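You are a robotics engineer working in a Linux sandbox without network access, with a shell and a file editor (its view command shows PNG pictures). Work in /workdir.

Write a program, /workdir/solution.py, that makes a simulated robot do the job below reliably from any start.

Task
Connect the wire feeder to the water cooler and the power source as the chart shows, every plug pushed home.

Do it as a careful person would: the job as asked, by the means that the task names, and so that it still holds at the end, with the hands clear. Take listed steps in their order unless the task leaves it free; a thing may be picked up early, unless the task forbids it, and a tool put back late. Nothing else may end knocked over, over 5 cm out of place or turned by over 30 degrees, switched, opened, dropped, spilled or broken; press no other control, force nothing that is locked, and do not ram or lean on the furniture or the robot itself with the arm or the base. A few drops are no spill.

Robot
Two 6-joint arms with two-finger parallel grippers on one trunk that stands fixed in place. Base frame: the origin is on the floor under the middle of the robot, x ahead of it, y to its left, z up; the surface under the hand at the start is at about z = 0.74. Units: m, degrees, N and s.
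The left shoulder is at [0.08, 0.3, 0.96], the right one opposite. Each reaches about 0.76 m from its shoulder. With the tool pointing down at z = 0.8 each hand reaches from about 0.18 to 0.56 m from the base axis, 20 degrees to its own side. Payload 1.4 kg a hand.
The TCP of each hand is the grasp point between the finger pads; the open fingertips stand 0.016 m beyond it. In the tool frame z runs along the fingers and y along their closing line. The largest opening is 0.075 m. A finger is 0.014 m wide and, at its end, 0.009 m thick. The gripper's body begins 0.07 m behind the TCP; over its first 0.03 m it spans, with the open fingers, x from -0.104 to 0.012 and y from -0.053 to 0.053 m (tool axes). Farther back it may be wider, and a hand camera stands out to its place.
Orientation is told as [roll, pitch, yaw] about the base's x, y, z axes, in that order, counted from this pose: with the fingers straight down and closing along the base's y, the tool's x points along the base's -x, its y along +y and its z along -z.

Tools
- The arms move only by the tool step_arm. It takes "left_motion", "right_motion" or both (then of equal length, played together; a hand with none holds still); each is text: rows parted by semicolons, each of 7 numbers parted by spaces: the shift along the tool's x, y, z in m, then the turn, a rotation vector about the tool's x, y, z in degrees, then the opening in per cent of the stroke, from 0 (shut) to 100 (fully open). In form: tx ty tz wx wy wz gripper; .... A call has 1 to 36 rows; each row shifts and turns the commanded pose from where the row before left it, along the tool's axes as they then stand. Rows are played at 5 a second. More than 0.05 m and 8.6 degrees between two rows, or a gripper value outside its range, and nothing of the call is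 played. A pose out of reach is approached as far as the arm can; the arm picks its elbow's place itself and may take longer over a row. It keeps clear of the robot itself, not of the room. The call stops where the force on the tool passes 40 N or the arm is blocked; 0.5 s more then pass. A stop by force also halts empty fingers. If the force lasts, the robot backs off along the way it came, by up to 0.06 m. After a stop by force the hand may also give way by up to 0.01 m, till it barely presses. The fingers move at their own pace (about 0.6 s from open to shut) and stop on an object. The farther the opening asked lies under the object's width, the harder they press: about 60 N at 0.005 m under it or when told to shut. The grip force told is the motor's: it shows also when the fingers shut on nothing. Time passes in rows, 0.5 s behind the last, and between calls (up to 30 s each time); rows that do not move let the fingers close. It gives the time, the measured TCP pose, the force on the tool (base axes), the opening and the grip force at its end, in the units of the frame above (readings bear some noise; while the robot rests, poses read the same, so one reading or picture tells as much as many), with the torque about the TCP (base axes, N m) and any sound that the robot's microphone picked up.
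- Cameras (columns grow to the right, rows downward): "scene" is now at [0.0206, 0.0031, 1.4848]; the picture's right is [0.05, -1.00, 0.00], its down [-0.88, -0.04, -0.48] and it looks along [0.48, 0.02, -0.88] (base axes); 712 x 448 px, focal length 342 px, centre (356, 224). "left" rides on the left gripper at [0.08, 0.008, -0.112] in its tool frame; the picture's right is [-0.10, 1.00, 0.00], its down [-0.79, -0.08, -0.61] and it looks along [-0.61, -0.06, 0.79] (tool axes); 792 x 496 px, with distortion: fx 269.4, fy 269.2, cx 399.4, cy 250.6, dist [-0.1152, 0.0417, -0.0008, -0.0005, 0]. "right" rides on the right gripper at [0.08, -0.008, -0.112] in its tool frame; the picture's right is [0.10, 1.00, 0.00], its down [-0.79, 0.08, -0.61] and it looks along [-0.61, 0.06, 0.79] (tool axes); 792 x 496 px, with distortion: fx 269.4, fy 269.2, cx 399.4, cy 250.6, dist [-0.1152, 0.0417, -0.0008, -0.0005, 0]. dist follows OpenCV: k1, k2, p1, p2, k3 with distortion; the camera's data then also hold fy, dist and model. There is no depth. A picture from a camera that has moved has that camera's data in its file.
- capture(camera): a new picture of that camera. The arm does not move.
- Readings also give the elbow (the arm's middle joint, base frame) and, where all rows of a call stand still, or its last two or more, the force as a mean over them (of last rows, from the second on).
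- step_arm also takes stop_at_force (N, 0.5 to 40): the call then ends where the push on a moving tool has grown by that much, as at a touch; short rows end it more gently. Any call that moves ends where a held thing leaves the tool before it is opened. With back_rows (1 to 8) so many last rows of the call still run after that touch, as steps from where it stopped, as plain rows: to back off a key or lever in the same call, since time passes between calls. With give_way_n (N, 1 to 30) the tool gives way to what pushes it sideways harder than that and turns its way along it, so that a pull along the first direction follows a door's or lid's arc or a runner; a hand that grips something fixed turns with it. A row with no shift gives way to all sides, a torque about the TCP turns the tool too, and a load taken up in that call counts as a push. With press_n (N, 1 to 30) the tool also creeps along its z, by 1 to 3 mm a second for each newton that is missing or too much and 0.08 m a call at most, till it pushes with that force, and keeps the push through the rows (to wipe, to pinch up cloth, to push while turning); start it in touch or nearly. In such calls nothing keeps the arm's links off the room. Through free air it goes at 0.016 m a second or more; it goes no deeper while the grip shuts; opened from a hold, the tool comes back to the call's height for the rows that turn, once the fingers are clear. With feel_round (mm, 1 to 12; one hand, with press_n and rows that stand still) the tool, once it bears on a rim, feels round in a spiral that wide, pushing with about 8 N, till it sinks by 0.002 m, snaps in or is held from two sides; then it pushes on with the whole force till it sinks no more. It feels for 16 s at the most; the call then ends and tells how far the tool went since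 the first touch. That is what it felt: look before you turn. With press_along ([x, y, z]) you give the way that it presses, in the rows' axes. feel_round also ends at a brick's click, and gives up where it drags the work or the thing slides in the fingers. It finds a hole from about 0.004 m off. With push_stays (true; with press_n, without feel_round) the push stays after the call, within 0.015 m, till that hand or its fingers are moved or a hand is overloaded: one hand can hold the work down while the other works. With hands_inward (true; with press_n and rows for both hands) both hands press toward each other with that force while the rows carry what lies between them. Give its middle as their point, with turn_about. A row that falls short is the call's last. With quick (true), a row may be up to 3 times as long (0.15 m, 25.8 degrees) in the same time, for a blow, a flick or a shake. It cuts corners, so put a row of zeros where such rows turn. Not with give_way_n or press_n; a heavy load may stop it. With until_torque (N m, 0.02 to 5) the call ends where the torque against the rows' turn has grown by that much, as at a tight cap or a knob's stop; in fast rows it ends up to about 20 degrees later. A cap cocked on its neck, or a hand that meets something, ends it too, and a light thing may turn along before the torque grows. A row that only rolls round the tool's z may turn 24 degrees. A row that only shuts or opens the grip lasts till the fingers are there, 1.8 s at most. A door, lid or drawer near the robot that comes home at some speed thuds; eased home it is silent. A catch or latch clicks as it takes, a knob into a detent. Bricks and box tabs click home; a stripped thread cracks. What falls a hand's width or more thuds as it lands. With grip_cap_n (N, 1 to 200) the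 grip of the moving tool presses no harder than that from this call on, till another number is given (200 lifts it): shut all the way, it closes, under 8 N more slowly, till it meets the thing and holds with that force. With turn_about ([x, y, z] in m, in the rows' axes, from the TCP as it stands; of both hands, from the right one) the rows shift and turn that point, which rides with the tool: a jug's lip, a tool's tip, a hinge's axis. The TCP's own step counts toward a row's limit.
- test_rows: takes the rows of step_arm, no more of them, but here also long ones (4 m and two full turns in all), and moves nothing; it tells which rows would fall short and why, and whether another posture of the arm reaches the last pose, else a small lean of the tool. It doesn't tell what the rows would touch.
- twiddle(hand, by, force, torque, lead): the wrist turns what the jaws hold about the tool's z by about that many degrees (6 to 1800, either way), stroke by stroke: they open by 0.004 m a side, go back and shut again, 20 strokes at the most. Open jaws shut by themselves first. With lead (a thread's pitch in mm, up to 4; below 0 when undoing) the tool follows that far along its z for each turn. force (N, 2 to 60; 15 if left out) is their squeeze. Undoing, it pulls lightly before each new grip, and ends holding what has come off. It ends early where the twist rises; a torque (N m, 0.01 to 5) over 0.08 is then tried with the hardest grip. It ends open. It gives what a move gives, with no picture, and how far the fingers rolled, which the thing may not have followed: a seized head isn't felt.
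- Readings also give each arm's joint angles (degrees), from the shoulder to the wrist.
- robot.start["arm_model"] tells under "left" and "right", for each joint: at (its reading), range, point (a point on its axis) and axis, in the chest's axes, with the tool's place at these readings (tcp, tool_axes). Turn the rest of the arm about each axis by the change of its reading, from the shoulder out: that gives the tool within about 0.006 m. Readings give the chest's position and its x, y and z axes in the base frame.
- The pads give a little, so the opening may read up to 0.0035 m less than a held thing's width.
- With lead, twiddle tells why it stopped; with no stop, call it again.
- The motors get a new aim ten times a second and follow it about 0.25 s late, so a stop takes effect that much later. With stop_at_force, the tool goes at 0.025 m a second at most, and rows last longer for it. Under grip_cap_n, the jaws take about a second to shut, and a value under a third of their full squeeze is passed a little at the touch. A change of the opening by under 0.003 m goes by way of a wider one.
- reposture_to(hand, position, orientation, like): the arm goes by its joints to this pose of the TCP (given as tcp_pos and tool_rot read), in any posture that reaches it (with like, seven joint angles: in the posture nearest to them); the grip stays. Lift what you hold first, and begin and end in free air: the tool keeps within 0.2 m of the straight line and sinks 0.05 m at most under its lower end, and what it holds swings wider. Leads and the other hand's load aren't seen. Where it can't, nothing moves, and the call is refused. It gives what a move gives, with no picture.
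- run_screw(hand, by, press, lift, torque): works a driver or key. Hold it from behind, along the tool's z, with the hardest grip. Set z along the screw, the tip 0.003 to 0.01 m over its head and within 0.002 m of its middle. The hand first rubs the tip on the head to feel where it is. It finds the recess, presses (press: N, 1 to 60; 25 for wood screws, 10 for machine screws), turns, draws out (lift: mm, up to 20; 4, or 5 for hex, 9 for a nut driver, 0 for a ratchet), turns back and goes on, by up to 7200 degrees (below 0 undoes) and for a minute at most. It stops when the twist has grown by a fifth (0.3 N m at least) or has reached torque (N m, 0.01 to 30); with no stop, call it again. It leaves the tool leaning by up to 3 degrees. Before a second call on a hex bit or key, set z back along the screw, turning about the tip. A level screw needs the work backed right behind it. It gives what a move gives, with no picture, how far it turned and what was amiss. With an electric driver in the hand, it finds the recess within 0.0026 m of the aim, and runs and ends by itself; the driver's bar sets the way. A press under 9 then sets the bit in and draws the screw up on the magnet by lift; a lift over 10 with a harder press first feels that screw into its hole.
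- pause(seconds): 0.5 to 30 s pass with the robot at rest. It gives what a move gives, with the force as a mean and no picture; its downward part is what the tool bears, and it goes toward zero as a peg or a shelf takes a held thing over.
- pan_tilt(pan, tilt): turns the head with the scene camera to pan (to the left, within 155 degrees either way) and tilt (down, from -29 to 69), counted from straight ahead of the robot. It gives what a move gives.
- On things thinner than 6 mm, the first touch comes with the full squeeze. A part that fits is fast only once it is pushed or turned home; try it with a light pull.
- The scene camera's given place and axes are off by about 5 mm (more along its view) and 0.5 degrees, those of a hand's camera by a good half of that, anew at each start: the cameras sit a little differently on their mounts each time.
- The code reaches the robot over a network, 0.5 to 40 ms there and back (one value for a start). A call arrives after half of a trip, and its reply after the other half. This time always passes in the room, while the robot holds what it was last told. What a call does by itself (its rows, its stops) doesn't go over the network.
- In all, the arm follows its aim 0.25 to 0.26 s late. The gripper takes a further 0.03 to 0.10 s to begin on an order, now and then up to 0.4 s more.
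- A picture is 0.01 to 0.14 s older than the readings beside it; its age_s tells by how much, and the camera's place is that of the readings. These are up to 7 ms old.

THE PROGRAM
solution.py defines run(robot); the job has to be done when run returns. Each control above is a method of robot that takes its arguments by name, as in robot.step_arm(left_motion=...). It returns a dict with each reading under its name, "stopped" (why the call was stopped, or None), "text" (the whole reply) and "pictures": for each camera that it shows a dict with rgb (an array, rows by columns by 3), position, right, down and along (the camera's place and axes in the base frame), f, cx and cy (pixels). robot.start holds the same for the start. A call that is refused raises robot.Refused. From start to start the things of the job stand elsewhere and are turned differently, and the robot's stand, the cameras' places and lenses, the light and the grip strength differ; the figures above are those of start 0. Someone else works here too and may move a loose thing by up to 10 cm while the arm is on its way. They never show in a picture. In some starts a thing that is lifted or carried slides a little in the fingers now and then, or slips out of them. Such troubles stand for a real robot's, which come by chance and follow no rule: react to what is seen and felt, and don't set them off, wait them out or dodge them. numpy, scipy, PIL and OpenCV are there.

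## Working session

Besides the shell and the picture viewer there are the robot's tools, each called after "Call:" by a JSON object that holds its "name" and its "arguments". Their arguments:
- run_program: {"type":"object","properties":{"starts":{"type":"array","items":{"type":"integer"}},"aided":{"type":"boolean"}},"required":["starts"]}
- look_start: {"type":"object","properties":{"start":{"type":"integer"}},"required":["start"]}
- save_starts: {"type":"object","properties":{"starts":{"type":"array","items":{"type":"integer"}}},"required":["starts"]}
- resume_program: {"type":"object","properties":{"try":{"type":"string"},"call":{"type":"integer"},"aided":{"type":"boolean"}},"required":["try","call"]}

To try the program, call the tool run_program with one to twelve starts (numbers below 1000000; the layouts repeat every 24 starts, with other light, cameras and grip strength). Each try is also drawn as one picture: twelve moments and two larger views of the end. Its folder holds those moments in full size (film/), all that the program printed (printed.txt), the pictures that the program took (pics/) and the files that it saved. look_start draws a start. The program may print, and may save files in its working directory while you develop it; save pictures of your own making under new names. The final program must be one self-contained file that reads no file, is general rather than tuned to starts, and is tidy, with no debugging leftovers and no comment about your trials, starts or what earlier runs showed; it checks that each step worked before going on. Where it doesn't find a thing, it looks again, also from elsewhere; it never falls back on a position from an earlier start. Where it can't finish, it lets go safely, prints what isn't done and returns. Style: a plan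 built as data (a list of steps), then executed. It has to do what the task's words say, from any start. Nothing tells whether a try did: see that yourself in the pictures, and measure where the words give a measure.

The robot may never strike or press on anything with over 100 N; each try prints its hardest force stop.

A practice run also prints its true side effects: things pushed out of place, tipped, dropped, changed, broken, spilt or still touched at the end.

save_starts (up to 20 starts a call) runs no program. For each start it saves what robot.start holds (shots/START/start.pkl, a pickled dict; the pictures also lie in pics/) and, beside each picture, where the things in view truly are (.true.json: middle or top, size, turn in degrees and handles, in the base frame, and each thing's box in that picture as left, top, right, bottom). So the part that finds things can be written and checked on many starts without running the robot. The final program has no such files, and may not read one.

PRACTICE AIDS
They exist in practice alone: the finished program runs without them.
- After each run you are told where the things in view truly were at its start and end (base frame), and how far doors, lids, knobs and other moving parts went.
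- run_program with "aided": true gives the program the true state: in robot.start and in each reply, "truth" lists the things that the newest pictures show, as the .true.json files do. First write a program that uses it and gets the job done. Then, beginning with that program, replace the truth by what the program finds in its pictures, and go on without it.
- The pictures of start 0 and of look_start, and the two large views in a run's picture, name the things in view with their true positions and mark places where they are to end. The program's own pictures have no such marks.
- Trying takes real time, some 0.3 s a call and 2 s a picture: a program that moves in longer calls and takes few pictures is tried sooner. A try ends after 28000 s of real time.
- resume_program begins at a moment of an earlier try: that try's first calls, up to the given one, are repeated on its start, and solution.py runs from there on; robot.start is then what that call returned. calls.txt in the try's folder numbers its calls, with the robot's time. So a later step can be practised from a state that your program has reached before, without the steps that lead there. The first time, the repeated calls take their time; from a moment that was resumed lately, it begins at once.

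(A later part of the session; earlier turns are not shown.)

```bash
cd /workdir && cat src/p1_model.py src/p2_view.py
```

```text
"""Connect the wire feeder to the water cooler and the power source as the chart shows.

The job is a list of steps (see make_plan), one for each plug. Lengths are in metres and angles in
radians. The arms' readings are some degrees off, so every picture of the machines' front panels
also refines a calibration, and all planning is done in the calibrated frame.
"""
from contextlib import suppress
from dataclasses import dataclass, field, replace

import cv2
import numpy as np
from scipy.sparse.csgraph import dijkstra
from scipy.spatial.transform import Rotation

MM = 1e-3
DEG = np.pi / 180
UP = np.array([0.0, 0.0, 1.0])

# ------------------------------------------------------------------------------ the things

TABLE = 0.74
SOCKET_ROW = TABLE + 0.055
WALL = 0.32  # from the middle of the cooler to the bench's left end

# The chart: each lead joins two sockets, which are ringed in its colour.
CHART = {
    "blue": (("feeder", "IN"), ("cooler", "OUT")),
    "red": (("feeder", "OUT"), ("cooler", "IN")),
    "green": (("feeder", "GAS"), ("power", "GAS")),
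    "grey": (("feeder", "CTRL"), ("power", "CTRL")),
    "black": (("feeder", "PLUS"), ("power", "PLUS")),
}


@dataclass
class Design:
    """A machine. Places on its front panel are in mm: to the right of its middle, and above its
    lower row of sockets."""
    width: float
    depth: float
    top: float
    paint: str
    sockets: dict
    screws: tuple
    band: tuple
    prints: tuple = ()
    knobs: tuple = ()


MACHINES = {
    "cooler": Design(0.17, 0.24, 0.94, "blue", {"blue": (-40, 0), "red": (40, 0)},
                     screws=(72, -33, 99.5), band=(-78, 78, 111, 137),
                     prints=tuple((-56, 56, v - 2.3, v + 2.3) for v in (56, 65, 74.2, 83.3, 92.3))),
    "feeder": Design(0.29, 0.27, 0.94, "",
                     {"blue": (-110, 0), "red": (-55, 60), "green": (0, 0), "grey": (55, 60),
                      "black": (110, 0)},
                     screws=(131, -33, 99), band=(-136.5, 136.5, 110, 136.5)),
    "power": Design(0.20, 0.30, 0.96, "red", {"green": (-62, 0), "grey": (0, 60), "black": (62, 0)},
                    screws=(86, -33, 118), band=(-92, 92, 127.7, 155),
                    prints=((-75.6, -31.4, 95.3, 116.4),), knobs=((56, 103),)),
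}
RING_RADIUS = 19.3 * MM


@dataclass
class Lead:
    """A lead and how its plugs are held. The parts of a plug run from its tip backward, each as
    (start, end, radius at the start, radius at the end, look) in mm; the last is the cable."""
    parts: tuple
    radius: float
    pin: float
    hold_at: float
    lean: float

    @property
    def length(self):
        return self.parts[-1][0] * MM

    @property
    def body(self):
        """From where to where, behind the tip, the plug's thickest part runs."""
        return np.array(max(self.parts, key=lambda part: part[2])[:2]) * MM

    @property
    def cable_radius(self):
        return self.parts[-1][2] * MM

    @property
    def look(self):
        return self.parts[-1][4]


def hose(colour):
    return Lead(((0, 14, 3.5, 3.5, "brass"), (14, 23, 8.3, 8.3, "brass"), (23, 56, 9, 9, colour),
                 (56, 68, 4.5, 4.5, colour)), 9 * MM, 14 * MM, 53 * MM, 47 * DEG)


LEADS = {
    "blue": hose("blue"),
    "red": hose("red"),
    "green": hose("green"),
    "grey": Lead(((0, 14, 8.5, 8.5, "neutral"), (14, 46, 11.7, 11.7, "light"), (46, 62, 8.5, 6, "dark"),
                  (62, 74, 4.5, 4.5, "light")), 12 * MM, 14 * MM, 50 * MM, 48.5 * DEG),
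    "black": Lead(((0, 20, 6, 6, "brass"), (20, 64, 12.5, 12.5, "dark"), (64, 82, 9.7, 6.5, "dark"),
                   (82, 94, 5, 5, "dark")), 13 * MM, 20 * MM, 62 * MM, 46 * DEG),
}
CABLE_LENGTH = 0.444
STIFF_END = 0.04  # so much of a cable goes straight on from where it is held
BEND_LENGTH = 0.105  # along so much of a hanging cable its slant falls to a third

# ------------------------------------------------------------------------------ geometry


def unit(v):
    return v / np.linalg.norm(v, axis=-1, keepdims=True)


def wrapped(angle):
    return (angle + np.pi) % (2 * np.pi) - np.pi


def spin(axis, angle):
    """Rotation matrices about one coordinate axis."""
    angle = np.asarray(angle, float)
    i, j = (axis + 1) % 3, (axis + 2) % 3
    m = np.zeros(angle.shape + (3, 3))
    m[..., axis, axis] = 1
    m[..., i, i] = m[..., j, j] = np.cos(angle)
    m[..., j, i] = np.sin(angle)
    m[..., i, j] = -np.sin(angle)
    return m


def turn(vector):
    return Rotation.from_rotvec(vector).as_matrix()


def turn_vector(matrix):
    return Rotation.from_matrix(matrix).as_rotvec()


def apply(axes, v):
    return (axes @ np.asarray(v, float)[..., None])[..., 0]


def grid(*ranges):
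    """All combinations of the given values, one to a row."""
    return np.stack(np.meshgrid(*ranges, indexing="ij"), -1).reshape(-1, len(ranges))


@dataclass
class Pose:
    """A place and three axes (the matrix's columns), or an array of them."""
    at: np.ndarray
    axes: np.ndarray

    def __post_init__(self):
        if self.at.shape != self.axes.shape[:-1]:
            shape = np.broadcast_shapes(self.at.shape, self.axes.shape[:-1])
            self.at, self.axes = np.broadcast_to(self.at, shape), np.broadcast_to(self.axes, shape + (3,))

    def __matmul__(self, other):
        return Pose(self.at + apply(self.axes, other.at), self.axes @ other.axes)

    def __getitem__(self, index):
        return Pose(self.at[index], self.axes[index])

    def inverse(self):
        back = np.swapaxes(self.axes, -1, -2)
        return Pose(-apply(back, self.at), back)

    def points(self, local):
        return self.at[..., None, :] + np.asarray(local, float) @ np.swapaxes(self.axes, -1, -2)

    def moved(self, shift):
        return Pose(self.at + shift, self.axes)

    def nudged(self, twist):
        """Shifted and turned by six numbers in its own axes."""
        return self @ Pose(np.asarray(twist, float)[..., :3], turn(np.asarray(twist, float)[..., 3:]))

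    def toward(self, other, share):
        share = np.asarray(share, float)[..., None]
        return Pose(self.at + share * (other.at - self.at),
                    self.axes @ turn(share * turn_vector(self.axes.T @ other.axes)))

    @property
    def ahead(self):
        return self.axes[..., 0]

    @property
    def heading(self):
        return np.arctan2(self.axes[..., 1, 0], self.axes[..., 0, 0])


def distances(points, others):
    """From each point to each of the others."""
    squares = np.square(points).sum(-1)[..., None] + np.square(others).sum(-1) - 2 * points @ others.T
    return np.sqrt(squares.clip(0))


def level(x, y, z, heading):
    x, y, z, heading = np.broadcast_arrays(x, y, z, heading)
    return Pose(np.stack([x, y, z], -1).astype(float), spin(2, heading))


def on_panel(places):
    """Panel places (mm) in the panel's frame, whose x points into the machine."""
    places = np.asarray(places, float) * MM
    return np.stack([0 * places[..., 0], -places[..., 0], places[..., 1]], -1)


def tool_axes(heading, lean, roll=0.0):
    """Fingers down, leaning toward the heading and rolled about it; the jaws close across it."""
    return spin(2, heading) @ spin(0, roll) @ spin(1, np.pi - np.asarray(lean, float))


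@dataclass
class Box:
    pose: Pose
    low: tuple
    high: tuple

    def distance(self, points):
        middle, half = np.add(self.high, self.low) / 2, np.subtract(self.high, self.low) / 2
        out = np.abs((points - self.pose.at) @ self.pose.axes - middle) - half
        return np.linalg.norm(np.maximum(out, 0), axis=-1) + np.minimum(out.max(-1), 0)

    def hit_by(self, origin, rays):
        """How far each ray goes before it enters the box (infinite if it misses)."""
        origin = (origin - self.pose.at) @ self.pose.axes
        rays = rays @ self.pose.axes + 1e-9
        a, b = (self.low - origin) / rays, (self.high - origin) / rays
        enter, leave = np.minimum(a, b).max(-1), np.maximum(a, b).min(-1)
        return np.where((enter < leave) & (enter > 0), enter, np.inf)


# ------------------------------------------------------------------------------ the robot

SIDES = {"left": 1, "right": -1}
STROKE = 0.075
UPPER_ARM, FOREARM, FOREARM_BEND, WRIST_LINK = 0.26405, 0.25224, 13.76 * DEG, 0.0741
WRIST_TO_TCP = np.array([0.0441, 0.0, 0.1662])
JOINT_RANGE = np.array([[-140, 140], [-88, 118], [21, 175], [-88, 88], [2, 178], [-118, 118]]) * DEG
JOINT_STIFFNESS = np.array([400, 400, 400, 20, 20, 20])
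BASE = level(0, 0, 0, 0)
TRUNK = (Box(BASE, (-0.09, -0.44, 0.805), (0.16, 0.44, 0.862)),
         Box(BASE, (-0.12, -0.12, 0.0), (0.10, 0.12, 0.81)),
         Box(BASE, (-0.12, -0.05, 0.86), (0.03, 0.05, 1.40)))
SHOULDERS = tuple(Box(level(0.06, 0.3 * way, 0.86, 0), (-0.05, -0.05, 0), (0.06, 0.05, 0.1)) for way in (-1, 1))

# Balls (x, y, z, radius in mm, tool frame) that fill one finger, from its pad, and the gripper.
FINGER_BALLS = MM * np.array([
    (0, 4, 11, 7), (-2, 7, -10, 9), (-22, 6, -10, 8), (-4, 12, -36, 12), (-28, 12, -36, 12),
    (-50, 8, -34, 9), (-1, 17, -56, 9), (-45, 17, -56, 9), (-70, 8, -47, 8), (-93, 5, -56, 8),
    (-93, 18, -56, 8)])
GRIPPER_BALLS = MM * np.array(
    [(x, y, -74, 11) for x in (-6, -35, -64, -92) for y in (-43, -15, 15, 43)]
    + [(-88, 0, -92, 16), (-44, 0, -105, 30), (-44, 0, -140, 30), (-44, 0, -175, 30),
       (20, 0, -118, 8), (50, 0, -118, 8), (85, 0, -118, 16)])
WRIST_BALLS = MM * np.array(
    [(x, 22 * np.cos(a), 22 * np.sin(a), 16) for x in (-60, -88) for a in np.arange(6) * np.pi / 3]
    + [(-45, 0, -40, 22), (0, -15, -74, 36), (0, 15, -74, 36)])


def skeleton(side, q):
    """The shoulder, the forearm's frame at the elbow, the wrist's frame and the tool."""
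    q1, q2, q3, q4, q5, q6 = np.moveaxis(np.asarray(q, float), -1, 0)
    plane = spin(2, -q1)
    shoulder = np.array([0.06, 0.3 * SIDES[side], 0.96]) + 0.02 * plane[..., 0]
    elbow = Pose(shoulder + UPPER_ARM * (plane @ spin(1, q2))[..., 2], plane @ spin(1, q2 + q3))
    wrist_axes = plane @ spin(1, q2 + q3 + q4)
    wrist = Pose(elbow.at + FOREARM * (plane @ spin(1, q2 + q3 - FOREARM_BEND))[..., 2]
                 + WRIST_LINK * wrist_axes[..., 2], wrist_axes)
    axes = wrist_axes @ spin(0, np.pi / 2 - q5) @ spin(2, -q6)
    return shoulder, elbow, wrist, Pose(wrist.at + axes @ WRIST_TO_TCP, axes)


def forward(side, q):
    return skeleton(side, q)[-1]


def backward(side, tool):
    """The joint angles for a tool pose, elbow up. Where it is too far away, the elbow is stretched beyond its range."""
    wrist = tool.at - tool.axes @ WRIST_TO_TCP - [0.06, 0.3 * SIDES[side], 0.96]
    azimuth = np.arctan2(wrist[..., 1], wrist[..., 0])
    m = spin(2, -azimuth) @ tool.axes
    pitch = np.arctan2(m[..., 0, 2], m[..., 2, 2])
    out = np.hypot(wrist[..., 0], wrist[..., 1]) - 0.02 - WRIST_LINK * np.sin(pitch)
    up = wrist[..., 2] - WRIST_LINK * np.cos(pitch)
    bend = np.arccos(np.clip((out ** 2 + up ** 2 - UPPER_ARM ** 2 - FOREARM ** 2) / (2 * UPPER_ARM * FOREARM), -1, 1))
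    q2 = np.arctan2(out, up) - np.arctan2(FOREARM * np.sin(bend), UPPER_ARM + FOREARM * np.cos(bend))
    q3 = bend + FOREARM_BEND
    return np.stack([-azimuth, q2, q3, wrapped(pitch - q2 - q3), np.pi / 2 + np.arcsin(np.clip(m[..., 1, 2], -1, 1)),
                     -np.arctan2(m[..., 1, 0], m[..., 1, 1])], -1)


def overstretched(q):
    return q[..., 2] < FOREARM_BEND + 1e-6


def hand_balls(opening):
    finger = FINGER_BALLS + [0, opening / 2, 0, 0]
    return np.vstack([finger, finger * [1, -1, 1, 1], GRIPPER_BALLS])


def arm_balls(side, q, opening):
    """Centres and radii of balls that fill an arm: the hand's first, the upper arm's last."""
    shoulder, elbow, wrist, tool = skeleton(side, q)
    hand = hand_balls(opening)
    forearm = [(-0.06, 0, z) for z in (0.2, 0.15, 0.1, 0.05)] + [(-0.02, 0, 0)]
    upper = shoulder[..., None, :] + np.array([[0.8], [0.6], [0.4], [0.2]]) * (elbow.at - shoulder)[..., None, :]
    centres = [tool.points(hand[:, :3]), wrist.points(WRIST_BALLS[:, :3]), elbow.points(forearm), upper]
    radii = [hand[:, 3], WRIST_BALLS[:, 3], [0.035, 0.035, 0.038, 0.055, 0.068], [0.04] * 4]
    return np.concatenate(centres, -2), np.concatenate(radii)


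# ------------------------------------------------------------------------------ pictures

# Corners (mm, tool frame, from the pad) of the two convex pieces of a finger, and of the gripper.
FINGER_PIECES = MM * np.array([
    [(-7, 0, 14), (6, 0, 15), (6, 3, 15), (-7, 3, 14), (-26, 0, -14), (7, 0, -14), (7, 7, -14), (-26, 7, -14)],
    [(-26, 0, -14), (7, 0, -14), (7, 7, -14), (-26, 7, -14), (-55, 0, -56), (9, 0, -56), (9, 26, -56), (-55, 26, -56)]])
GRIPPER_PIECES = MM * np.array([grid((-60, 8), (-46, 46), (-86, -66)), grid((-75, -14), (-32, 32), (-170, -84))])
FINGER_OUTLINE = MM * np.array([(-38.5, 0, -32), (-7, 0, 13.8), (6, 0, 14.6), (6, 2.7, 14.6), (7, 6.9, -13.6),
                                (7.5, 18.2, -42)])
RANDOM = np.random.default_rng(0)


def sample(image, uv):
    uv = np.asarray(uv, np.float32)
    flat = uv.reshape(-1, 2)
    rows = np.resize(flat, (-(-len(flat) // 1024), 1024, 2))
    out = cv2.remap(image, rows, None, cv2.INTER_LINEAR, borderMode=cv2.BORDER_REPLICATE)
    return out.reshape((-1,) + image.shape[2:])[:len(flat)].reshape(uv.shape[:-1] + image.shape[2:])


def ramp(value, low, high):
    return np.clip((value - low) / (high - low), 0, 1)


def smooth(image, reach):
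    small = cv2.resize(image, None, fx=0.25, fy=0.25, interpolation=cv2.INTER_AREA)
    return cv2.resize(cv2.GaussianBlur(small, (0, 0), reach / 4), image.shape[::-1])


def fill_hull(mask, uv, value=1):
    hull = cv2.convexHull(np.rint(np.clip(uv, -4000, 4000) * 16).astype(np.int32))
    cv2.fillConvexPoly(mask, hull, value, cv2.LINE_8, 4)


class View:
    """A picture with its camera's lens and pose (x right, y down, z along the view)."""

    def __init__(self, camera, picture):
        self.camera = camera
        self.rgb = np.asarray(picture["rgb"], np.float32)
        self.size = np.array(self.rgb.shape[1::-1])
        self.focal = np.array([picture["f"], picture.get("fy", picture["f"])])
        self.centre = np.array([picture["cx"], picture["cy"]]) - 0.5
        self.lens = np.array(picture.get("dist", np.zeros(5)), float)
        axes = np.array([picture["right"], picture["down"], picture["along"]], float).T
        self.read = self.pose = Pose(np.array(picture["position"], float), Rotation.from_matrix(axes).as_matrix())
        self.shade = cv2.GaussianBlur(np.log(self.rgb.min(2) + 25), (0, 0), 0.7)
        self.robot = self.limbs = np.zeros(self.rgb.shape[:2], np.uint8)
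        self.looks = {}

    def pixels(self, local):
        """Where points given in the camera's frame fall, and whether that is inside the picture."""
        flat = local[..., :2] / np.maximum(local[..., 2:], 0.005)
        r2 = np.minimum((flat ** 2).sum(-1, keepdims=True), 5)
        k1, k2, p1, p2 = self.lens[:4]
        skew = np.array([p2, p1])
        bent = flat * (1 + k1 * r2 + k2 * r2 ** 2 + 2 * (flat @ skew)[..., None]) + skew * r2
        uv = bent * self.focal + self.centre
        return uv, (local[..., 2] > 0.02) & (uv > 2).all(-1) & (uv < self.size - 3).all(-1)

    def project(self, points):
        return self.pixels((points - self.pose.at) @ self.pose.axes)

    def rays_at(self, uv):
        matrix = np.array([[self.focal[0], 0, self.centre[0]], [0, self.focal[1], self.centre[1]], [0, 0, 1]])
        flat = cv2.undistortPoints(np.asarray(uv, float).reshape(-1, 1, 2), matrix, self.lens).reshape(uv.shape)
        return np.concatenate([flat, np.ones_like(flat[..., :1])], -1) @ self.pose.axes.T

    def rays(self, step):
        """The direction of every step-th pixel's ray."""
        return self.rays_at(np.dstack(np.meshgrid(*((np.arange(n // step) + 0.5) * step - 0.5 for n in self.size))))

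    def enlarged(self, small):
        return cv2.resize(small.astype(np.uint8), tuple(int(n) for n in self.size), interpolation=cv2.INTER_NEAREST)

    def mark_hand(self, mount, opening):
        """Marks the pixels that the camera's own gripper covers."""
        finger = FINGER_PIECES + [0, opening / 2, 0]
        for piece in [*finger, *(finger * [1, -1, 1]), *GRIPPER_PIECES]:
            fill_hull(self.limbs, self.pixels((piece - mount.at) @ mount.axes)[0])

    def mark_balls(self, centres, radii):
        local = (centres - self.pose.at) @ self.pose.axes
        for uv, depth, radius in zip(self.pixels(local)[0], local[:, 2], radii):
            if depth > 0.05 and np.abs(uv).max() < 2000:
                cv2.circle(self.limbs, (int(uv[0]), int(uv[1])), int(self.focal[0] * radius / depth), 1, -1)

    def mark_trunk(self):
        rays = self.rays(2)
        self.robot = self.limbs | self.enlarged(np.any([box.hit_by(self.pose.at, rays) < np.inf for box in TRUNK[:2]], 0))

    def classify(self):
        """For each look a map from 0 to 1, judged against the colour of the wooden bench."""
        logs = np.log(cv2.GaussianBlur(self.rgb, (0, 0), 0.6) + 10)
        tint = np.dstack([logs[..., 0] - logs[..., 1], logs[..., 2] - logs[..., 1], logs[..., 1]])
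        rays = self.rays(4)
        ground = self.pose.at + rays * ((TABLE - self.pose.at[2]) / np.minimum(rays[..., 2:], -1e-3))
        near = (np.hypot(ground[..., 0] - 0.3, ground[..., 1]) < 0.55) & (self.robot[2::4, 2::4] == 0)
        bench = tint[2::4, 2::4][near if near.sum() > 200 else self.robot[2::4, 2::4] == 0]
        wood = np.array([0.17, -0.28, 5.0])
        for width in (0.15, 0.1, 0.06):
            close = np.hypot(*(bench - wood)[:, :2].T) < width
            if close.sum() > 20:
                wood = np.median(bench[close], 0)
        red, blue, bright = np.moveaxis(tint - wood.astype(np.float32), -1, 0)
        woody = ramp(np.hypot(red, blue), 0.17, 0.08)
        reach = self.focal[0] * (0.025 if self.camera == "scene" else 0.06)
        bright = bright - smooth(bright * woody ** 4, reach) / (smooth(woody ** 4, reach) + 0.01)
        speck = cv2.getStructuringElement(cv2.MORPH_ELLIPSE, (5, 5))
        bluish = ramp(blue - 0.5 * red, 0.38, 0.72) * ramp(red, -0.1, -0.25)
        colourless = ramp(np.hypot(red + 0.1, blue - 0.15), 0.3, 0.2) * ramp(cv2.dilate(bluish, speck), 0.7, 0.3)
        neutral = colourless * ramp(blue - red - 0.25 * np.minimum(bright + 0.2, 0), 0.07, 0.22)
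        dark = cv2.morphologyEx(ramp(bright, -0.05, -0.3) * neutral, cv2.MORPH_CLOSE, speck)
        self.looks = {
            "red": ramp(red, 0.2, 0.6) * ramp(blue, -0.45, -0.2),
            "green": ramp(red + 0.5 * blue, -0.2, -0.55) * ramp(red, -0.2, -0.45) * ramp(blue, 0.2, 0.0),
            "blue": bluish,
            "brass": ramp(blue, -0.08, -0.3) * ramp(np.abs(red), 0.45, 0.25),
            "light": neutral * (1 - dark),
            "dark": neutral * dark,
            "neutral": neutral,
            "wood": woody * ramp(bright, -0.9, -0.55),
        }
        contrast = self.shade - smooth(self.shade, reach)
        self.looks.update(paper=ramp(contrast, -0.05, 0.2), ink=ramp(contrast, -0.05, -0.4))

    def evidence(self, hidden, doubt):
        """For each look, a map that is positive where a pixel has it and 0 where it is hidden."""
        return {look: np.where(hidden, np.float32(0), share - doubt) for look, share in self.looks.items()}

    def evidence_aloft(self):
        """The same for what hangs in the air, where one side of a thing is in shadow and a glare pales the other."""
        looks, colours = self.looks, ("red", "green", "blue")
        pale = 1 - np.max([looks[look] for look in ("wood", "brass", *colours)], 0)
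        disc = cv2.getStructuringElement(cv2.MORPH_ELLIPSE, (11, 11))
        shares = dict(looks, light=looks["neutral"], dark=np.maximum(looks["dark"], 0.7 * looks["neutral"]))
        for look in colours:
            shares[look] = np.maximum(looks[look], 0.7 * np.minimum(pale + looks[look], cv2.dilate(looks[look], disc)))
        return {look: np.where(self.limbs if look in (*colours, "brass") else self.robot, np.float32(0), share - 0.5)
                for look, share in shares.items()}


def climb(score, starts, spread, rounds=7, keep=12, brood=25):
    """Searches for the highest score, from many starts and then ever closer round the best."""
    crowd = np.atleast_2d(starts)
    for shrink in 0.65 ** np.arange(rounds):
        best = crowd[np.argsort(-score(crowd))[:keep]]
        young = np.repeat(best, brood * keep // len(best), 0)
        crowd = np.vstack([best, young + shrink * RANDOM.normal(size=young.shape) * spread])
    marks = score(crowd)
    return crowd[np.argmax(marks)], marks.max()


def outline(corners, step):
    """Points along a line through the corners, each with a second one a little farther on."""
    points = []
    for a, b in zip(corners[:-1], corners[1:]):
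        count = max(1, round(np.linalg.norm(b - a) / step))
        at = a + (np.arange(count)[:, None] + 0.5) / count * (b - a)
        points.append(np.stack([at, at + 0.01 * step * unit(b - a)], 1))
    return np.vstack(points)


def edge_normals(view, edges):
    """The edges' pixels, the normals from their dark side to their bright side, and which are in view."""
    uv, inside = view.pixels(edges)
    along = unit(uv[:, 1] - uv[:, 0] + 1e-12)
    return uv[:, 0], np.stack([-along[:, 1], along[:, 0]], -1), inside[:, 0]


def fit_edges(view, edges_at, information, x, spans, hidden=None):
    """Finds the x that lays the model edges_at(x) on the picture's edges; x's prior is about zero.

    Returns x, the information on it, and the numbers of edge points that match and that are in view.
    """
    for span in spans:
        uv, normal, usable = edge_normals(view, edges_at(x))
        if hidden is not None:
            usable &= sample(hidden, uv) == 0
        offsets = np.arange(-span - 1, span + 1.01, 0.5)
        profile = sample(view.shade, uv[:, None] + normal[:, None] * offsets[:, None])
        rise, offsets = profile[:, 2:] - profile[:, :-2], offsets[2:-2]
        peak = np.argmax(rise[:, 1:-1] * np.exp(-0.5 * (offsets / span) ** 2), 1)
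        before, top, after = (rise[np.arange(len(uv)), peak + k] for k in range(3))
        found = usable & (top > 0.04) & (top >= before) & (top >= after)
        shift = offsets[peak] + 0.25 * (before - after) / np.minimum(before - 2 * top + after, -1e-6)

        def misfit(at):
            return (((view.pixels(edges_at(at)[:, 0])[0] - uv) * normal).sum(1) - shift)[found]

        error = misfit(x)
        slope = np.stack([(misfit(x + 1e-5 * e) - error) / 1e-5 for e in np.eye(len(x))], 1)
        for _ in range(4):
            weight = 0.5 / (1 + (error / (0.4 * span)) ** 2) ** 2
            total = information + slope.T @ (slope * weight[:, None])
            step = np.linalg.solve(total, -slope.T @ (weight * error) - information @ x)
            x, error = x + step, error + slope @ step
    return x, total, int((np.abs(error) < 0.9).sum()), int(usable.sum())
```

```bash
cd /workdir && cat src/p4_leads.py
```

```text
# ------------------------------------------------------------------------------ plugs and cables

SPINE_STEP = 0.012
PLUG_MATCH = 0.25


def parts_met(lead, plugs, origin, rays):
    """For each plug pose (at its tip, x ahead) and each ray, the part that it meets first, or -1."""
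    start = apply(np.swapaxes(plugs.axes, -1, -2), origin - plugs.at).astype(np.float32)
    ox, oy, oz = start.T[..., None]
    dx, dy, dz = np.moveaxis((np.swapaxes(plugs.axes, -1, -2) @ rays.T).astype(np.float32), 1, 0)
    square = dy * dy + dz * dz
    closest = -(oy * dy + oz * dz) / square
    miss = (oy * dz - oz * dy) ** 2 / square
    nearest, met = np.full(dx.shape, np.inf, np.float32), np.full(dx.shape, -1)
    for index, (front, back, first, last, _) in enumerate(lead.parts):
        half = np.sqrt(np.maximum((((first + last) / 2 * MM) ** 2 - miss) / square, 0))
        a, b = (-front * MM - ox) / dx, (-back * MM - ox) / dx
        enter = np.maximum(closest - half, np.minimum(a, b))
        hit = (enter < np.minimum(closest + half, np.maximum(a, b))) & (enter < nearest)
        nearest, met = np.where(hit, enter, nearest), np.where(hit, index, met)
    return met


def fit_plug(sight, lead, pose_at, spread, firmness):
    """Fits a plug's shape, posed by pose_at(x), to a picture. Returns its pose and a match from -1 to 1."""
    match = sight.matcher(lead, pose_at(np.zeros((1, len(spread))))[0], 2 * spread[1] + 0.002)
    best, _ = climb(lambda x: match(pose_at(x)) - firmness * np.square(x / spread).sum(1), np.zeros(len(spread)), spread,
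                    rounds=8, keep=5, brood=14)
    return pose_at(best[None])[0], float(match(pose_at(best[None]))[0])


def fit_hanging(sights, lead, guess, doubt):
    """Fits a plug in the air, whose place is known but for so much doubt, to pictures. Returns its pose, its cable's and a match."""
    middle = level(lead.length / 2, 0, 0, 0)
    cable = replace(lead, parts=((0, 120, *lead.parts[-1][2:]),), radius=lead.cable_radius)
    spread = np.array([0.004, 0.003, 0.004, 3 * DEG, 3 * DEG, 2 * DEG, 2 * DEG])

    def poses(x):
        plugs = (guess @ middle.inverse()).nudged(np.insert(x[:, :5], 3, 0, axis=1)) @ middle
        return plugs, (plugs @ level(-lead.length, 0, 0, 0)).nudged(np.column_stack([0 * x[:, :4], x[:, 5:]]))

    def resemblance(x):
        return sum(sight.resembles(lead, poses(x)[0]) for sight in sights) - np.square(x[:, :3] / doubt) @ [3, 1, 1]

    def match(x):
        return np.mean([matcher(pose) for pair in matchers for matcher, pose in zip(pair, poses(x))], 0)

    across = np.arange(-doubt, doubt, max(0.004, doubt / 20))
    best, _ = climb(resemblance, grid(across[::2] * 0.6, across, across, *[[0]] * 4), spread * (np.arange(7) < 5), rounds=5)
    for share in (1, 0.4):
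        plugs, cables = poses(best[None])
        matchers = [(sight.matcher(lead, plugs[0], 0.008 * share), sight.matcher(cable, cables[0], 0.014 * share)) for sight in sights]
        best, _ = climb(lambda x: match(x) - 0.002 * np.square(x / spread)[:, 3:].sum(1), best, share * spread, rounds=7, keep=5, brood=18)
    plugs, cables = poses(best[None])
    return plugs[0], cables[0], float(match(best[None])[0])


def rise_of(view, lead, plug):
    """How much farther along its z than at this pose the front of a held plug shows, seen from behind against a blank panel."""
    rises, around = np.arange(0.014, -0.012, -0.0002), np.linspace(-24, 24, 9) * DEG
    rim = np.column_stack([np.full(9, -lead.body[0]), lead.radius * np.sin(around), lead.radius * np.cos(around)])
    colours = np.log(sample(view.rgb, view.project(plug.points(rim + rises[:, None, None] * UP))[0]).mean(1) + 25)
    change = np.abs(colours[6:] - colours[:-6]).max(1)
    outermost = np.argmax(change > min(0.09, 0.9 * change.max()))
    return rises[outermost + np.argmax(change[outermost:outermost + 9]) + 3]


def plug_probes(lead):
    """(behind the tip, to the side, toward the camera, weight) of test points on and round a plug, by look."""
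    probes = {part[4]: [] for part in lead.parts}
    for front, back, first, last, look in lead.parts:
        radius, body = (first + last) / 2 * MM, first * MM > 0.9 * lead.radius and look == lead.look
        for behind in np.linspace(front + 3, back - 3, 4 if body else 2) * MM:
            probes[look].append((behind, 0, radius, 1 if body else 1.5))
            for way in (-1, 1):
                if body:
                    probes[look].append((behind, way * 0.65 * radius, 0.75 * radius, 1))
                    probes[look].append((behind, way * (radius + 0.004), 0, -0.5))
                elif look == lead.look or front == 0:
                    probes[lead.look].append((behind, way * (radius + 0.005), 0, -0.5))
    probes[lead.look].append((-0.006, 0, 0, -1))
    return {look: np.array(points) for look, points in probes.items()}


@dataclass
class Sighting:
    """One end of a lead: poses along it from the plug's tip backward, and which of them were seen."""
    plug: Pose
    match: float
    spine: Pose
    behind: np.ndarray
    shown: np.ndarray
    bench: "Bench" = field(repr=False)

    @property
    def credit(self):
        """The match, less something where no cable shows right behind the plug."""
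        return self.match - 0.3 * (1 - self.shown[self.behind > 0.085][:8].mean())


class Sight:
    """What one picture shows where it is not hidden."""

    def __init__(self, view, evidence=None):
        self.view = view
        self.evidence = evidence or view.evidence_aloft()

    def shows(self, look, points):
        """From -1 to 1: whether these points have that look; 0 where they cannot be seen."""
        uv, inside = self.view.project(points)
        return 2 * sample(self.evidence[look], uv) * inside

    def spill(self, look, points):
        """From 0 to 1: whether that look, or one like it, goes on at these points beside a lead."""
        return sample(self.view.looks["neutral" if look in ("dark", "light") else look], self.view.project(points)[0])

    def resembles(self, lead, plugs):
        """A quick and rough measure of how much there seems to be a plug at these poses."""
        aside = unit(np.cross(plugs.ahead, self.view.pose.at - plugs.at))
        frames = Pose(plugs.at, np.stack([-plugs.ahead, aside, np.cross(aside, plugs.ahead)], -1))
        return sum(self.shows(look, frames.points(at[:, :3])) @ at[:, 3] for look, at in plug_probes(lead).items())

    def matcher(self, lead, guess, slack):
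        """A function that tells from -1 to 1 how well plugs at poses near the guess match the picture."""
        view, room = self.view, lead.radius + slack
        near = np.zeros(view.robot.shape, np.uint8)
        fill_hull(near, view.project(guess.points(grid((-lead.parts[-1][1] * MM - 0.004, 0.008), (-room, room), (-room, room))))[0])
        rows, columns = np.nonzero(near)
        if len(rows) < 20:
            return lambda plugs: np.zeros(len(plugs.at))
        pick = RANDOM.integers(len(rows), size=2500)
        uv = np.column_stack([columns[pick], rows[pick]]) + RANDOM.uniform(-0.5, 0.5, (len(pick), 2))
        rays = view.rays_at(uv)
        gains = np.array([sample(self.evidence[part[4]], uv) for part in lead.parts] + [np.zeros(len(uv))])
        area = max(1, (parts_met(lead, guess[None], view.pose.at, rays) >= 0).sum())
        return lambda plugs: 2 * gains[parts_met(lead, plugs, view.pose.at, rays), np.arange(len(uv))].sum(1) / area


class Bench(Sight):
    """What one picture shows of the bench top."""

    def __init__(self, view, calibration, seated=()):
        rays = view.rays(2)
        reach = (TABLE + 0.015 - view.pose.at[2]) / np.minimum(rays[..., 2], -1e-3)
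        cooler = calibration.panel("cooler")
        zones = Box(cooler, (-0.40, -0.98, -0.1), (-0.02, WALL, 0.1)), Box(cooler, (-0.1, -0.76, -0.1), (0.16, WALL, 0.1))
        hidden = np.all([zone.distance(view.pose.at + rays * reach[..., None]) > 0 for zone in zones], 0)
        for box in calibration.boxes(seated):
            hidden |= box.hit_by(view.pose.at, rays) < reach
        super().__init__(view, view.evidence(view.robot | view.enlarged(hidden), 0.5))
        self.found = {}

    def spots(self, look, height, radius, count):
        """Places on the bench, the thickest patches of that look first."""
        rows, columns = np.nonzero(self.evidence[look] > 0.1)
        if len(rows) == 0:
            return np.zeros((0, 3))
        pick = RANDOM.permutation(len(rows))[:20000]
        rays = self.view.rays_at(np.column_stack([columns[pick], rows[pick]]))
        points = self.view.pose.at + rays * ((height - self.view.pose.at[2]) / np.minimum(rays[:, 2:], -1e-3))
        points = points[np.unique(np.rint(points / 0.005), axis=0, return_index=True)[1]]
        ring = spin(2, np.arange(8) * np.pi / 4)[..., 0]
        inner, outer = (self.shows(look, points[:, None] + k * radius * ring).mean(1) for k in (0.7, 3))
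        return points[np.argsort(0.6 * outer - inner)[:count]]

    def plugs(self, lead):
        """The plugs of this lead that lie in view, as (pose, match), the best first."""
        height = TABLE + lead.radius
        middle = np.array([-lead.body.mean(), 0, 0])

        def pose_at(x):
            return level(x[:, 0], x[:, 1], height, x[:, 2]) @ Pose(-middle, np.eye(3))

        def score(x):
            return self.resembles(lead, pose_at(x))

        spots = self.spots(lead.look, height, lead.radius, 300)
        starts = np.array([(x, y, heading) for x, y, _ in spots for heading in np.arange(20) * np.pi / 10])
        marks = score(starts) if len(starts) else np.zeros(0)
        found = []
        while len(found) < 3 and (marks > 0).any():
            close = np.linalg.norm(starts[:, :2] - starts[np.argmax(marks), :2], axis=1) < 0.03
            x, _ = climb(score, starts[close], [0.003, 0.003, 6 * DEG], rounds=5)
            marks[close | (np.linalg.norm(starts[:, :2] - x[:2], axis=1) < 0.03)] = -1
            plug, match = fit_plug(self, lead, lambda d: pose_at(x + d), np.array([0.002, 0.002, 3 * DEG]), 0.001)
            flanks = grid(-lead.length * np.array([0.1, 0.4, 0.7, 1]), np.array([-1, 1]) * (lead.radius + 0.01), [0])
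            found.append((plug, match - self.spill(lead.look, plug.points(flanks)).mean()))
        found.sort(key=lambda plug: -plug[1])
        middles = [plug.points([middle])[0] for plug, _ in found]
        return [found[i] for i in range(len(found))
                if all(np.linalg.norm(middles[i] - better) > 0.035 for better in middles[:i])]

    def trace(self, lead, start, length):
        """Follows a cable along the x of the start pose. Returns poses along it and how well each shows."""
        height, side = TABLE + lead.cable_radius, lead.cable_radius + 0.007
        paths = np.array([[[start.at[0], start.at[1], start.heading, 0, 0]]])
        marks = np.zeros(1)
        bends = np.arange(-4, 5) * 5 * DEG
        for _ in range(round(length / SPINE_STEP)):
            parent, bend = np.repeat(np.arange(len(paths)), len(bends)), np.tile(bends, len(paths))
            x, y, heading, last_bend, _ = paths[parent, -1].T
            heading = heading + bend
            step = level(x + SPINE_STEP * np.cos(heading), y + SPINE_STEP * np.sin(heading), height, heading)
            shown = self.shows(lead.look, step.points([(-0.006, 0, 0), (0, 0.002, 0), (0, -0.002, 0)])).mean(1)
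            spill = self.spill(lead.look, step.points([(0, side, 0), (0, -side, 0)])).max(1)
            shown = np.where(shown > 0, shown * (1 - 0.9 * spill), np.maximum(shown, -0.5))
            marks = marks[parent] + shown - 2 * bend ** 2 - 2 * (bend - last_bend) ** 2
            paths = np.concatenate([paths[parent], np.column_stack([step.at[:, :2], heading, bend, shown])[:, None]], 1)
            order = np.argsort(-marks)
            cells = np.rint(paths[order, -1, :3] / [0.003, 0.003, 8 * DEG])
            keep = order[np.sort(np.unique(cells, axis=0, return_index=True)[1])[:120]]
            paths, marks = paths[keep], marks[keep]
        x, y, heading, _, shown = paths[0, 1:].T
        return level(x, y, height, heading), shown

    def sighting(self, lead, plug, match):
        """A plug in view with the cable behind it."""
        rear = plug @ level(-lead.length, 0, 0, np.pi)
        cable, shown = self.trace(lead, rear, CABLE_LENGTH)
        on_plug = np.arange(lead.pin + 0.014, lead.length - 0.004, 0.008)
        spine = level(*np.vstack([plug.at - on_plug[:, None] * plug.ahead, cable.at]).T,
                      np.r_[np.full(len(on_plug), plug.heading), cable.heading + np.pi])
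        behind = np.r_[on_plug, lead.length + SPINE_STEP * np.arange(1, len(shown) + 1)]
        return Sighting(plug, match, spine, behind, np.r_[np.ones(len(on_plug)), shown] > 0.3, self)

    def ends(self, lead):
        """The sightings of this lead's plugs, the most credible first."""
        if lead.look not in self.found:
            ends = [self.sighting(lead, plug, match) for plug, match in self.plugs(lead) if match > PLUG_MATCH]
            self.found[lead.look] = sorted((end for end in ends if end.credit > PLUG_MATCH - 0.1), key=lambda end: -end.credit)
        return list(self.found[lead.look])

    def lost_ends(self, lead):
        """Where a cable in view passes out of sight, each taken as an end with its plug just beyond."""
        spots = self.spots(lead.look, TABLE + lead.cable_radius, lead.cable_radius, 300)
        if len(spots) < 10:
            return []
        index, heading = grid(np.arange(len(spots)), np.arange(18) * np.pi / 18).T
        seeds = level(*spots[index.astype(int)].T, heading)
        shown = self.shows(lead.look, seeds.points(grid(np.arange(-0.03, 0.031, 0.006), (-0.011, 0, 0.011), [0])))
        seed = seeds[np.argmax(shown.reshape(len(index), -1, 3).mean(1) @ [-0.5, 1, -0.5])]
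        ends = []
        for way in (0, np.pi):
            cable, shown = self.trace(lead, seed @ level(0, 0, 0, way), CABLE_LENGTH)
            last = np.argmax(np.cumsum(shown - 0.15))
            end = self.sighting(lead, cable[last] @ level(lead.length + 0.01, 0, 0, 0), 0.0)
            end.shown &= end.behind > lead.length
            if end.shown.sum() > 6:
                ends.append(end)
        return ends

    def plug_near(self, lead, plug):
        """The plug that lies about where it is expected, and its match."""
        middle = level(lead.length / 2, 0, 0, 0)
        return fit_plug(self, lead, lambda x: plug @ middle.inverse() @ level(x[:, 0], x[:, 1], 0, x[:, 2]) @ middle,
                        np.array([0.006, 0.006, 4 * DEG]), 0.01)

    def cable_near(self, lead, pose):
        """The stretch of cable that lies nearest to where it is expected, and how well it shows."""
        along = np.linspace(-0.025, 0.025, 9)

        def pose_at(x):
            return pose @ level(0, x[:, 0], 0, x[:, 1])

        def score(x):
            stretch = pose_at(x)
            on = self.shows(lead.look, stretch.points(grid(along, np.array([-0.7, 0, 0.7]) * lead.cable_radius, [0])))
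            beside = self.spill(lead.look, stretch.points(grid(along, np.array([-2, 2]) * lead.cable_radius, [0])))
            return on.mean(1) - beside.mean(1) - 4 * np.abs(x[:, 0])

        x, shown = climb(score, grid(np.arange(-0.03, 0.031, 0.002), np.arange(-24, 25, 8) * DEG), [0.001, 3 * DEG], 4)
        return pose_at(x[None])[0], shown

    def clutter(self, lead, poses, places):
        """From 0 to 1: how much of other leads lies at these places (ahead, aside) about the poses."""
        points = poses.points(np.concatenate([places, np.zeros_like(places[..., :1])], -1))
        points[..., 2] = TABLE + 0.006
        looks = {other.look for other in LEADS.values()} - {lead.look}
        return np.minimum(3 * np.max([self.shows(look, points) for look in looks], 0).clip(0).mean(-1), 1)
```

```bash
cd /workdir && cat src/p5_motion.py
```

```text
# ------------------------------------------------------------------------------ moving the arms

PARKED = np.array([0, -15, 78, 62, 90, 0]) * DEG
JOINT_LEVER = np.array([0.4, 0.45, 0.35, 0.25, 0.2, 0.12])
ROW_SHIFT, ROW_TURN = 0.048, 8.4 * DEG
FINGER_COUNT = 2 * len(FINGER_BALLS)


class Setback(Exception):
    """Something did not work out; the step can be tried again."""


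class Snag(Setback):
    """A move was stopped."""


def other(side):
    return "left" if side == "right" else "right"


def rows_needed(start, end):
    cosine = (np.sum(start.axes * end.axes, (-2, -1)) - 1) / 2
    return np.maximum(np.linalg.norm(end.at - start.at, axis=-1) / ROW_SHIFT,
                      np.arccos(np.clip(cosine, -1, 1)) / ROW_TURN)


class Body:
    """The robot's readings and commands. Its poses are as the arms read them, not calibrated."""

    def __init__(self, robot):
        self.robot = robot
        self.popped = False
        self.note(robot.start)
        self.aim = dict(self.read)
        self.grip = {side: STROKE for side in SIDES}

    def note(self, reply):
        self.read, self.opening, self.force = {}, {}, {}
        for side in SIDES:
            turned = Rotation.from_euler("xyz", reply[side + "_tool_rot"], degrees=True).as_matrix()
            self.read[side] = Pose(np.array(reply[side + "_tcp_pos"], float), turned @ np.diag([-1.0, 1, -1]))
            self.opening[side] = float(reply[side + "_opening"])
            self.force[side] = np.array(reply[side + "_contact_force"], float)
        self.heard = " ".join(line for line in reply["text"].splitlines() if line.startswith("heard"))
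        self.popped |= "pop" in self.heard

    def play(self, paths, pace=1.0, rest=0, **options):
        """Takes the commanded poses, in step, along straight lines through the paths, then rests for some rows."""
        rows = {side: [] for side in paths}
        for poses in zip(*paths.values()):
            count = int(max(rows_needed(self.aim[side], pose) for side, pose in zip(paths, poses)) / pace) + 1
            for side, pose in zip(paths, poses):
                line = self.aim[side].toward(pose, np.linspace(0, 1, count + 1))
                steps = line[:-1].inverse() @ line[1:]
                rows[side] += list(np.column_stack([steps.at, turn_vector(steps.axes) / DEG]))
                self.aim[side] = pose
        texts = {side: [" ".join(f"{value:.5f}" for value in (*row, min(100 * self.grip[side] / STROKE, 100)))
                        for row in rows[side] + [np.zeros(6)] * rest] for side in paths}
        for first in range(0, max(map(len, texts.values())), 36):
            try:
                reply = self.robot.step_arm(**{side + "_motion": ";".join(texts[side][first:first + 36]) for side in paths}, **options)
                self.note(reply)
                trouble = reply["stopped"]
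            except self.robot.Refused as refusal:
                trouble = f"refused: {refusal}"
            if trouble:
                self.aim.update({side: self.read[side] for side in paths})
                raise Snag(f"a move was {trouble}")

    def move(self, paths, **options):
        """Like play, but counted from where the tools have got to, which takes out their lag."""
        self.aim.update({side: self.read[side] for side in paths})
        self.play(paths, **options)

    def wait(self, seconds):
        self.note(self.robot.pause(seconds=seconds))

    def set_grip(self, side, opening):
        self.grip[side] = opening
        self.play({side: []}, rest=2)


def gap_between(balls, far_balls):
    """How much farther apart two arms are than they have to be."""
    (centres, radii), (far_centres, far_radii) = balls, far_balls
    apart = np.linalg.norm(centres[..., ::2, None, :] - far_centres[..., None, ::2, :], axis=-1)
    return (apart - radii[::2, None] - far_radii[::2]).min((-2, -1)) - 0.03


def socket_outlet(calibration, colour, machine):
    """Where the cable leaves a plug that sits in this socket."""
    lead = LEADS[colour]
    return calibration.socket(machine, colour) @ level(lead.pin - lead.length, 0, 0, np.pi)


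def hanging_loop(first, last):
    """Points along the drooping cable between two outlets."""
    t = np.linspace(0, 1, 24)[:, None]
    arm = 0.75 * (CABLE_LENGTH - 0.7 * np.linalg.norm(first.at - last.at))
    bulge = 3 * t * (1 - t) * arm * ((1 - t) * first.ahead + t * last.ahead)
    return first.at + t * t * (3 - 2 * t) * (last.at - first.at) + bulge - 0.05 * (4 * t * (1 - t)) ** 1.5 * UP


def dangling(outlets, length):
    """Poses, with x onward, along a cable that hangs free from an outlet. The first index counts along it."""
    lengths = np.linspace(0, length, 31).reshape((-1,) + (1,) * outlets.heading.ndim)
    slant = np.arccos(np.clip(-outlets.ahead[..., 2], -1, 1)) * np.exp(-lengths / BEND_LENGTH)
    steps = np.stack([np.sin(slant), 0 * slant, -np.cos(slant)], -1) * length / 30
    return Pose(outlets.at, spin(2, outlets.heading)) @ Pose(np.cumsum(steps, 0) - (steps + steps[0]) / 2, spin(1, np.pi / 2 - slant))


class Room:
    """What one arm has to keep clear of: firm things, the other arm's balls, and the leads that hang from their sockets."""

    def __init__(self, side, calibration, seated, far_balls=None, far_lead=-UP):
        self.side, self.calibration, self.far_balls = side, calibration, far_balls
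        self.firm = [*calibration.boxes(seated), *TRUNK, *SHOULDERS,
                     Box(calibration.panel("cooler"), (-0.5, WALL + 0.02, -1), (1, 1, 1))]
        outlets = [[socket_outlet(calibration, *end) for end in seated if end[0] == colour] for colour in LEADS]
        self.loops = np.vstack([far_lead] + [hanging_loop(ends[0], ends[-1]) for ends in outlets if ends])

    def leeway(self, q):
        """How far the joints are from their limits, counted as a gap."""
        read = self.calibration.read_joints(self.side, q)
        return 0.15 * np.minimum(read - JOINT_RANGE[:, 0], JOINT_RANGE[:, 1] - read).min(-1) - overstretched(q)

    def reaches(self, tools):
        return self.leeway(self.calibration.joints(self.side, tools)) > 0.002

    def least_turn(self, angles, tools_at):
        """For many tool poses that depend on an angle: the smallest that lets the arm reach at ease, and its merit."""
        angles = np.array(angles) * DEG
        leeway = np.array([self.leeway(self.calibration.joints(self.side, tools_at(angle))) for angle in angles])
        merit = np.where(leeway > 0.002, np.minimum(leeway - 0.014, 0), -1) - 0.012 * np.abs(angles)[:, None]
        return angles[merit.argmax(0)], merit.max(0)

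    def clearance(self, q, opening):
        """The least gap between the arm and anything firm."""
        centres, radii = self.calibration.balls(self.side, q, opening)
        gap = np.min([box.distance(centres) for box in self.firm], 0)
        gap[..., -len(WRIST_BALLS) - 9:] -= 0.006
        gap[..., -2:] += 0.05
        over_bench = centres[..., 2] - TABLE + 0.03 * (np.arange(len(radii)) < FINGER_COUNT)
        least = np.minimum((np.minimum(gap, over_bench) - radii).min(-1), self.leeway(q))
        return least if self.far_balls is None else np.minimum(least, gap_between((centres, radii), self.far_balls))

    def clearance_at(self, tools, opening):
        return self.clearance(self.calibration.joints(self.side, tools), opening)

    def across_to_loops(self, spines, alongs):
        """The least distance, seen from above, between the hanging leads and some points along each spine."""
        return distances(spines.points(grid(alongs, [0], [0]))[..., :2], self.loops[:, :2]).min((-2, -1))

    def gap_to_loops(self, tools, balls):
        """The least gap between the hanging leads and some balls (x, y, z, radius) that ride on the tool."""
        return (distances(tools.points(balls[:, :3]), self.loops).min(-1) - balls[:, 3]).min(-1) - 0.012


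@dataclass
class Mover:
    """An arm about to move. Its load is some points, in the tool's frame, on a lead that it carries: the first on the cable."""
    room: Room
    opening: float
    load: np.ndarray


class Router:
    """Finds clear ways for one arm or for both. Joint angles have one row for each mover.

    Where two movers carry a lead, or one does and its other end is tied to a place, the ends stay within the tether's length.
    """

    def __init__(self, movers, ties, tether):
        self.movers, self.ties, self.tether = movers, ties, tether
        self.calibration = movers[0].room.calibration
        self.sides = [mover.room.side for mover in movers]

    def tools(self, q):
        return [self.calibration.tool(side, q[..., i, :]) for i, side in enumerate(self.sides)]

    def joints(self, tools):
        return np.stack([self.calibration.joints(side, tool) for side, tool in zip(self.sides, tools)], -2)

    def gaps(self, q):
        """Columns of gaps that must stay open, followed by each mover's gap to the lying and hanging leads."""
        firm, soft, ties = [], [], list(self.ties)
        for i, (mover, tool) in enumerate(zip(self.movers, self.tools(q))):
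            firm.append(mover.room.clearance(q[:, i], mover.opening))
            balls = np.vstack([hand_balls(mover.opening), np.column_stack([mover.load, np.full(len(mover.load), 0.02)])])
            low = (tool.points(balls[:, :3])[..., 2] - balls[:, 3]).min(1) - TABLE - 0.025
            soft.append(np.minimum(mover.room.gap_to_loops(tool, balls), low) + 0.01)
            if len(mover.load):
                carried = tool.points(mover.load)
                firm.append(np.min([carried[..., 2] - TABLE] + [box.distance(carried) - 0.008 for box in mover.room.firm], 0)[:, 1:].min(1))
                ties.append(carried[:, 0])
        if len(self.movers) == 2:
            firm.append(gap_between(*(self.calibration.balls(side, q[:, i], 0.03) for i, side in enumerate(self.sides))))
        if len(ties) == 2:
            firm.append(self.tether - np.linalg.norm(ties[0] - ties[1], axis=-1))
        return np.stack(firm + soft, -1)

    def climb_out(self, q):
        """The joint angles straight above these, for each mover as far up as is clear and is needed."""
        count, heights = len(self.movers), []
        for i in range(count):
            lifts = 0.01 * np.arange(15)[:, None] * (np.arange(count) == i)
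            gap = self.gaps(self.joints([tool.moved(lift[:, None] * UP) for tool, lift in zip(self.tools(q), lifts.T)]))
            fine = (gap >= np.minimum(gap[0] - 0.003, 0.012))[:, :-count].all(1) & np.r_[True, gap[:-1, i - count] < 0.02]
            heights.append(0.01 * max(np.argmin(np.r_[fine, False]) - 1, 0))
        return self.joints([tool.moved(height * UP) for tool, height in zip(self.tools(q), heights)])

    def straight(self, start, goal, shares):
        """Joint angles along the way on which the tools go straight."""
        return self.joints([a.toward(b, shares) for a, b in zip(self.tools(start), self.tools(goal))])

    def rows_between(self, start, goal):
        rows = max(rows_needed(a, b) for a, b in zip(self.tools(start), self.tools(goal)))
        return self.straight(start, goal, np.linspace(0, 1, int(np.ceil(rows / 0.9 - 0.001)) + 1))[1:]

    def route(self, start, goal):
        """Joint angles, a row apart, along a clear way that rises out of the leads and sinks among them upright."""
        rise, descent = self.climb_out(start), self.climb_out(goal)
        for margin, mind_leads in ((0.02, True), (0.012, True), (0.012, False), (0.005, False)):
            detour = self.detour(rise, descent, margin, mind_leads)
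            if detour is not None:
                corners = [start, rise, *detour, descent, goal]
                return np.vstack([self.rows_between(a, b) for a, b in zip(corners[:-1], corners[1:])])
        raise Setback("there is no clear way")

    def vias(self, start, goal):
        """Random joint angles round the way that is straight in the joints, and round the one that is straight in the room."""
        shares = RANDOM.uniform(size=200)
        vias = RANDOM.permutation(np.vstack([start + shares[:, None, None] * (goal - start), self.straight(start, goal, shares)]))
        vias[::2, -1] = RANDOM.permutation(vias[::2, -1])
        vias += RANDOM.uniform(0, 0.7, (400, 1, 1)) ** 3 * (PARKED - vias) * [0, 1, 1, 1, 0, 0]
        return vias + RANDOM.uniform(0, 0.25, (400, 1, 1)) ** 2 * RANDOM.normal(size=vias.shape) / JOINT_LEVER

    def detour(self, start, goal, margin, mind_leads):
        """Corners between two sets of joint angles that keep the gaps open by a margin, except near the ends; or None."""
        def distance(a, b):
            return np.linalg.norm((a - b) * JOINT_LEVER, axis=-1).max(-1)

        ends = np.array([start, goal])
        at_ends = self.gaps(ends)

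        def clear(q):
            wanted = np.minimum((at_ends + 0.1 * distance(q[:, None], ends)[..., None]).min(1) - 0.003, margin)
            wanted[:, -len(self.movers):] -= 0.007 if mind_leads else 1
            return (self.gaps(q) >= wanted).all(1)

        def passable(a, b):
            line = self.straight(a, b, np.linspace(0, 1, int(distance(a, b) / 0.015) + 3))
            return (np.abs(np.diff(line, axis=0)) < 20 * DEG).all() and clear(line).all()

        for lift in (0, 0.03, 0.06, 0.09):
            over_start, over_goal = self.joints([tool.moved(lift * UP) for tool in self.tools(ends)])
            if passable(over_start, over_goal) and passable(start, over_start) and passable(over_goal, goal):
                return [over_start, over_goal]
        vias = self.vias(start, goal)
        nodes = np.vstack([ends, vias[clear(vias)][:40]])
        cost = distance(nodes[:, None], nodes) ** 1.2 + 0.02
        checked = set()
        for _ in range(80):
            onward = dijkstra(cost, indices=1, return_predecessors=True)[1]
            if onward[0] < 0:
                break
            chain = [0]
            while chain[-1] != 1:
                chain.append(onward[chain[-1]])
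            for a, b in set(zip(chain[:-1], chain[1:])) - checked:
                if not passable(nodes[a], nodes[b]):
                    cost[a, b] = cost[b, a] = np.inf
                    break
                checked.add((a, b))
            else:
                return nodes[chain[1:-1]]
        return None
```

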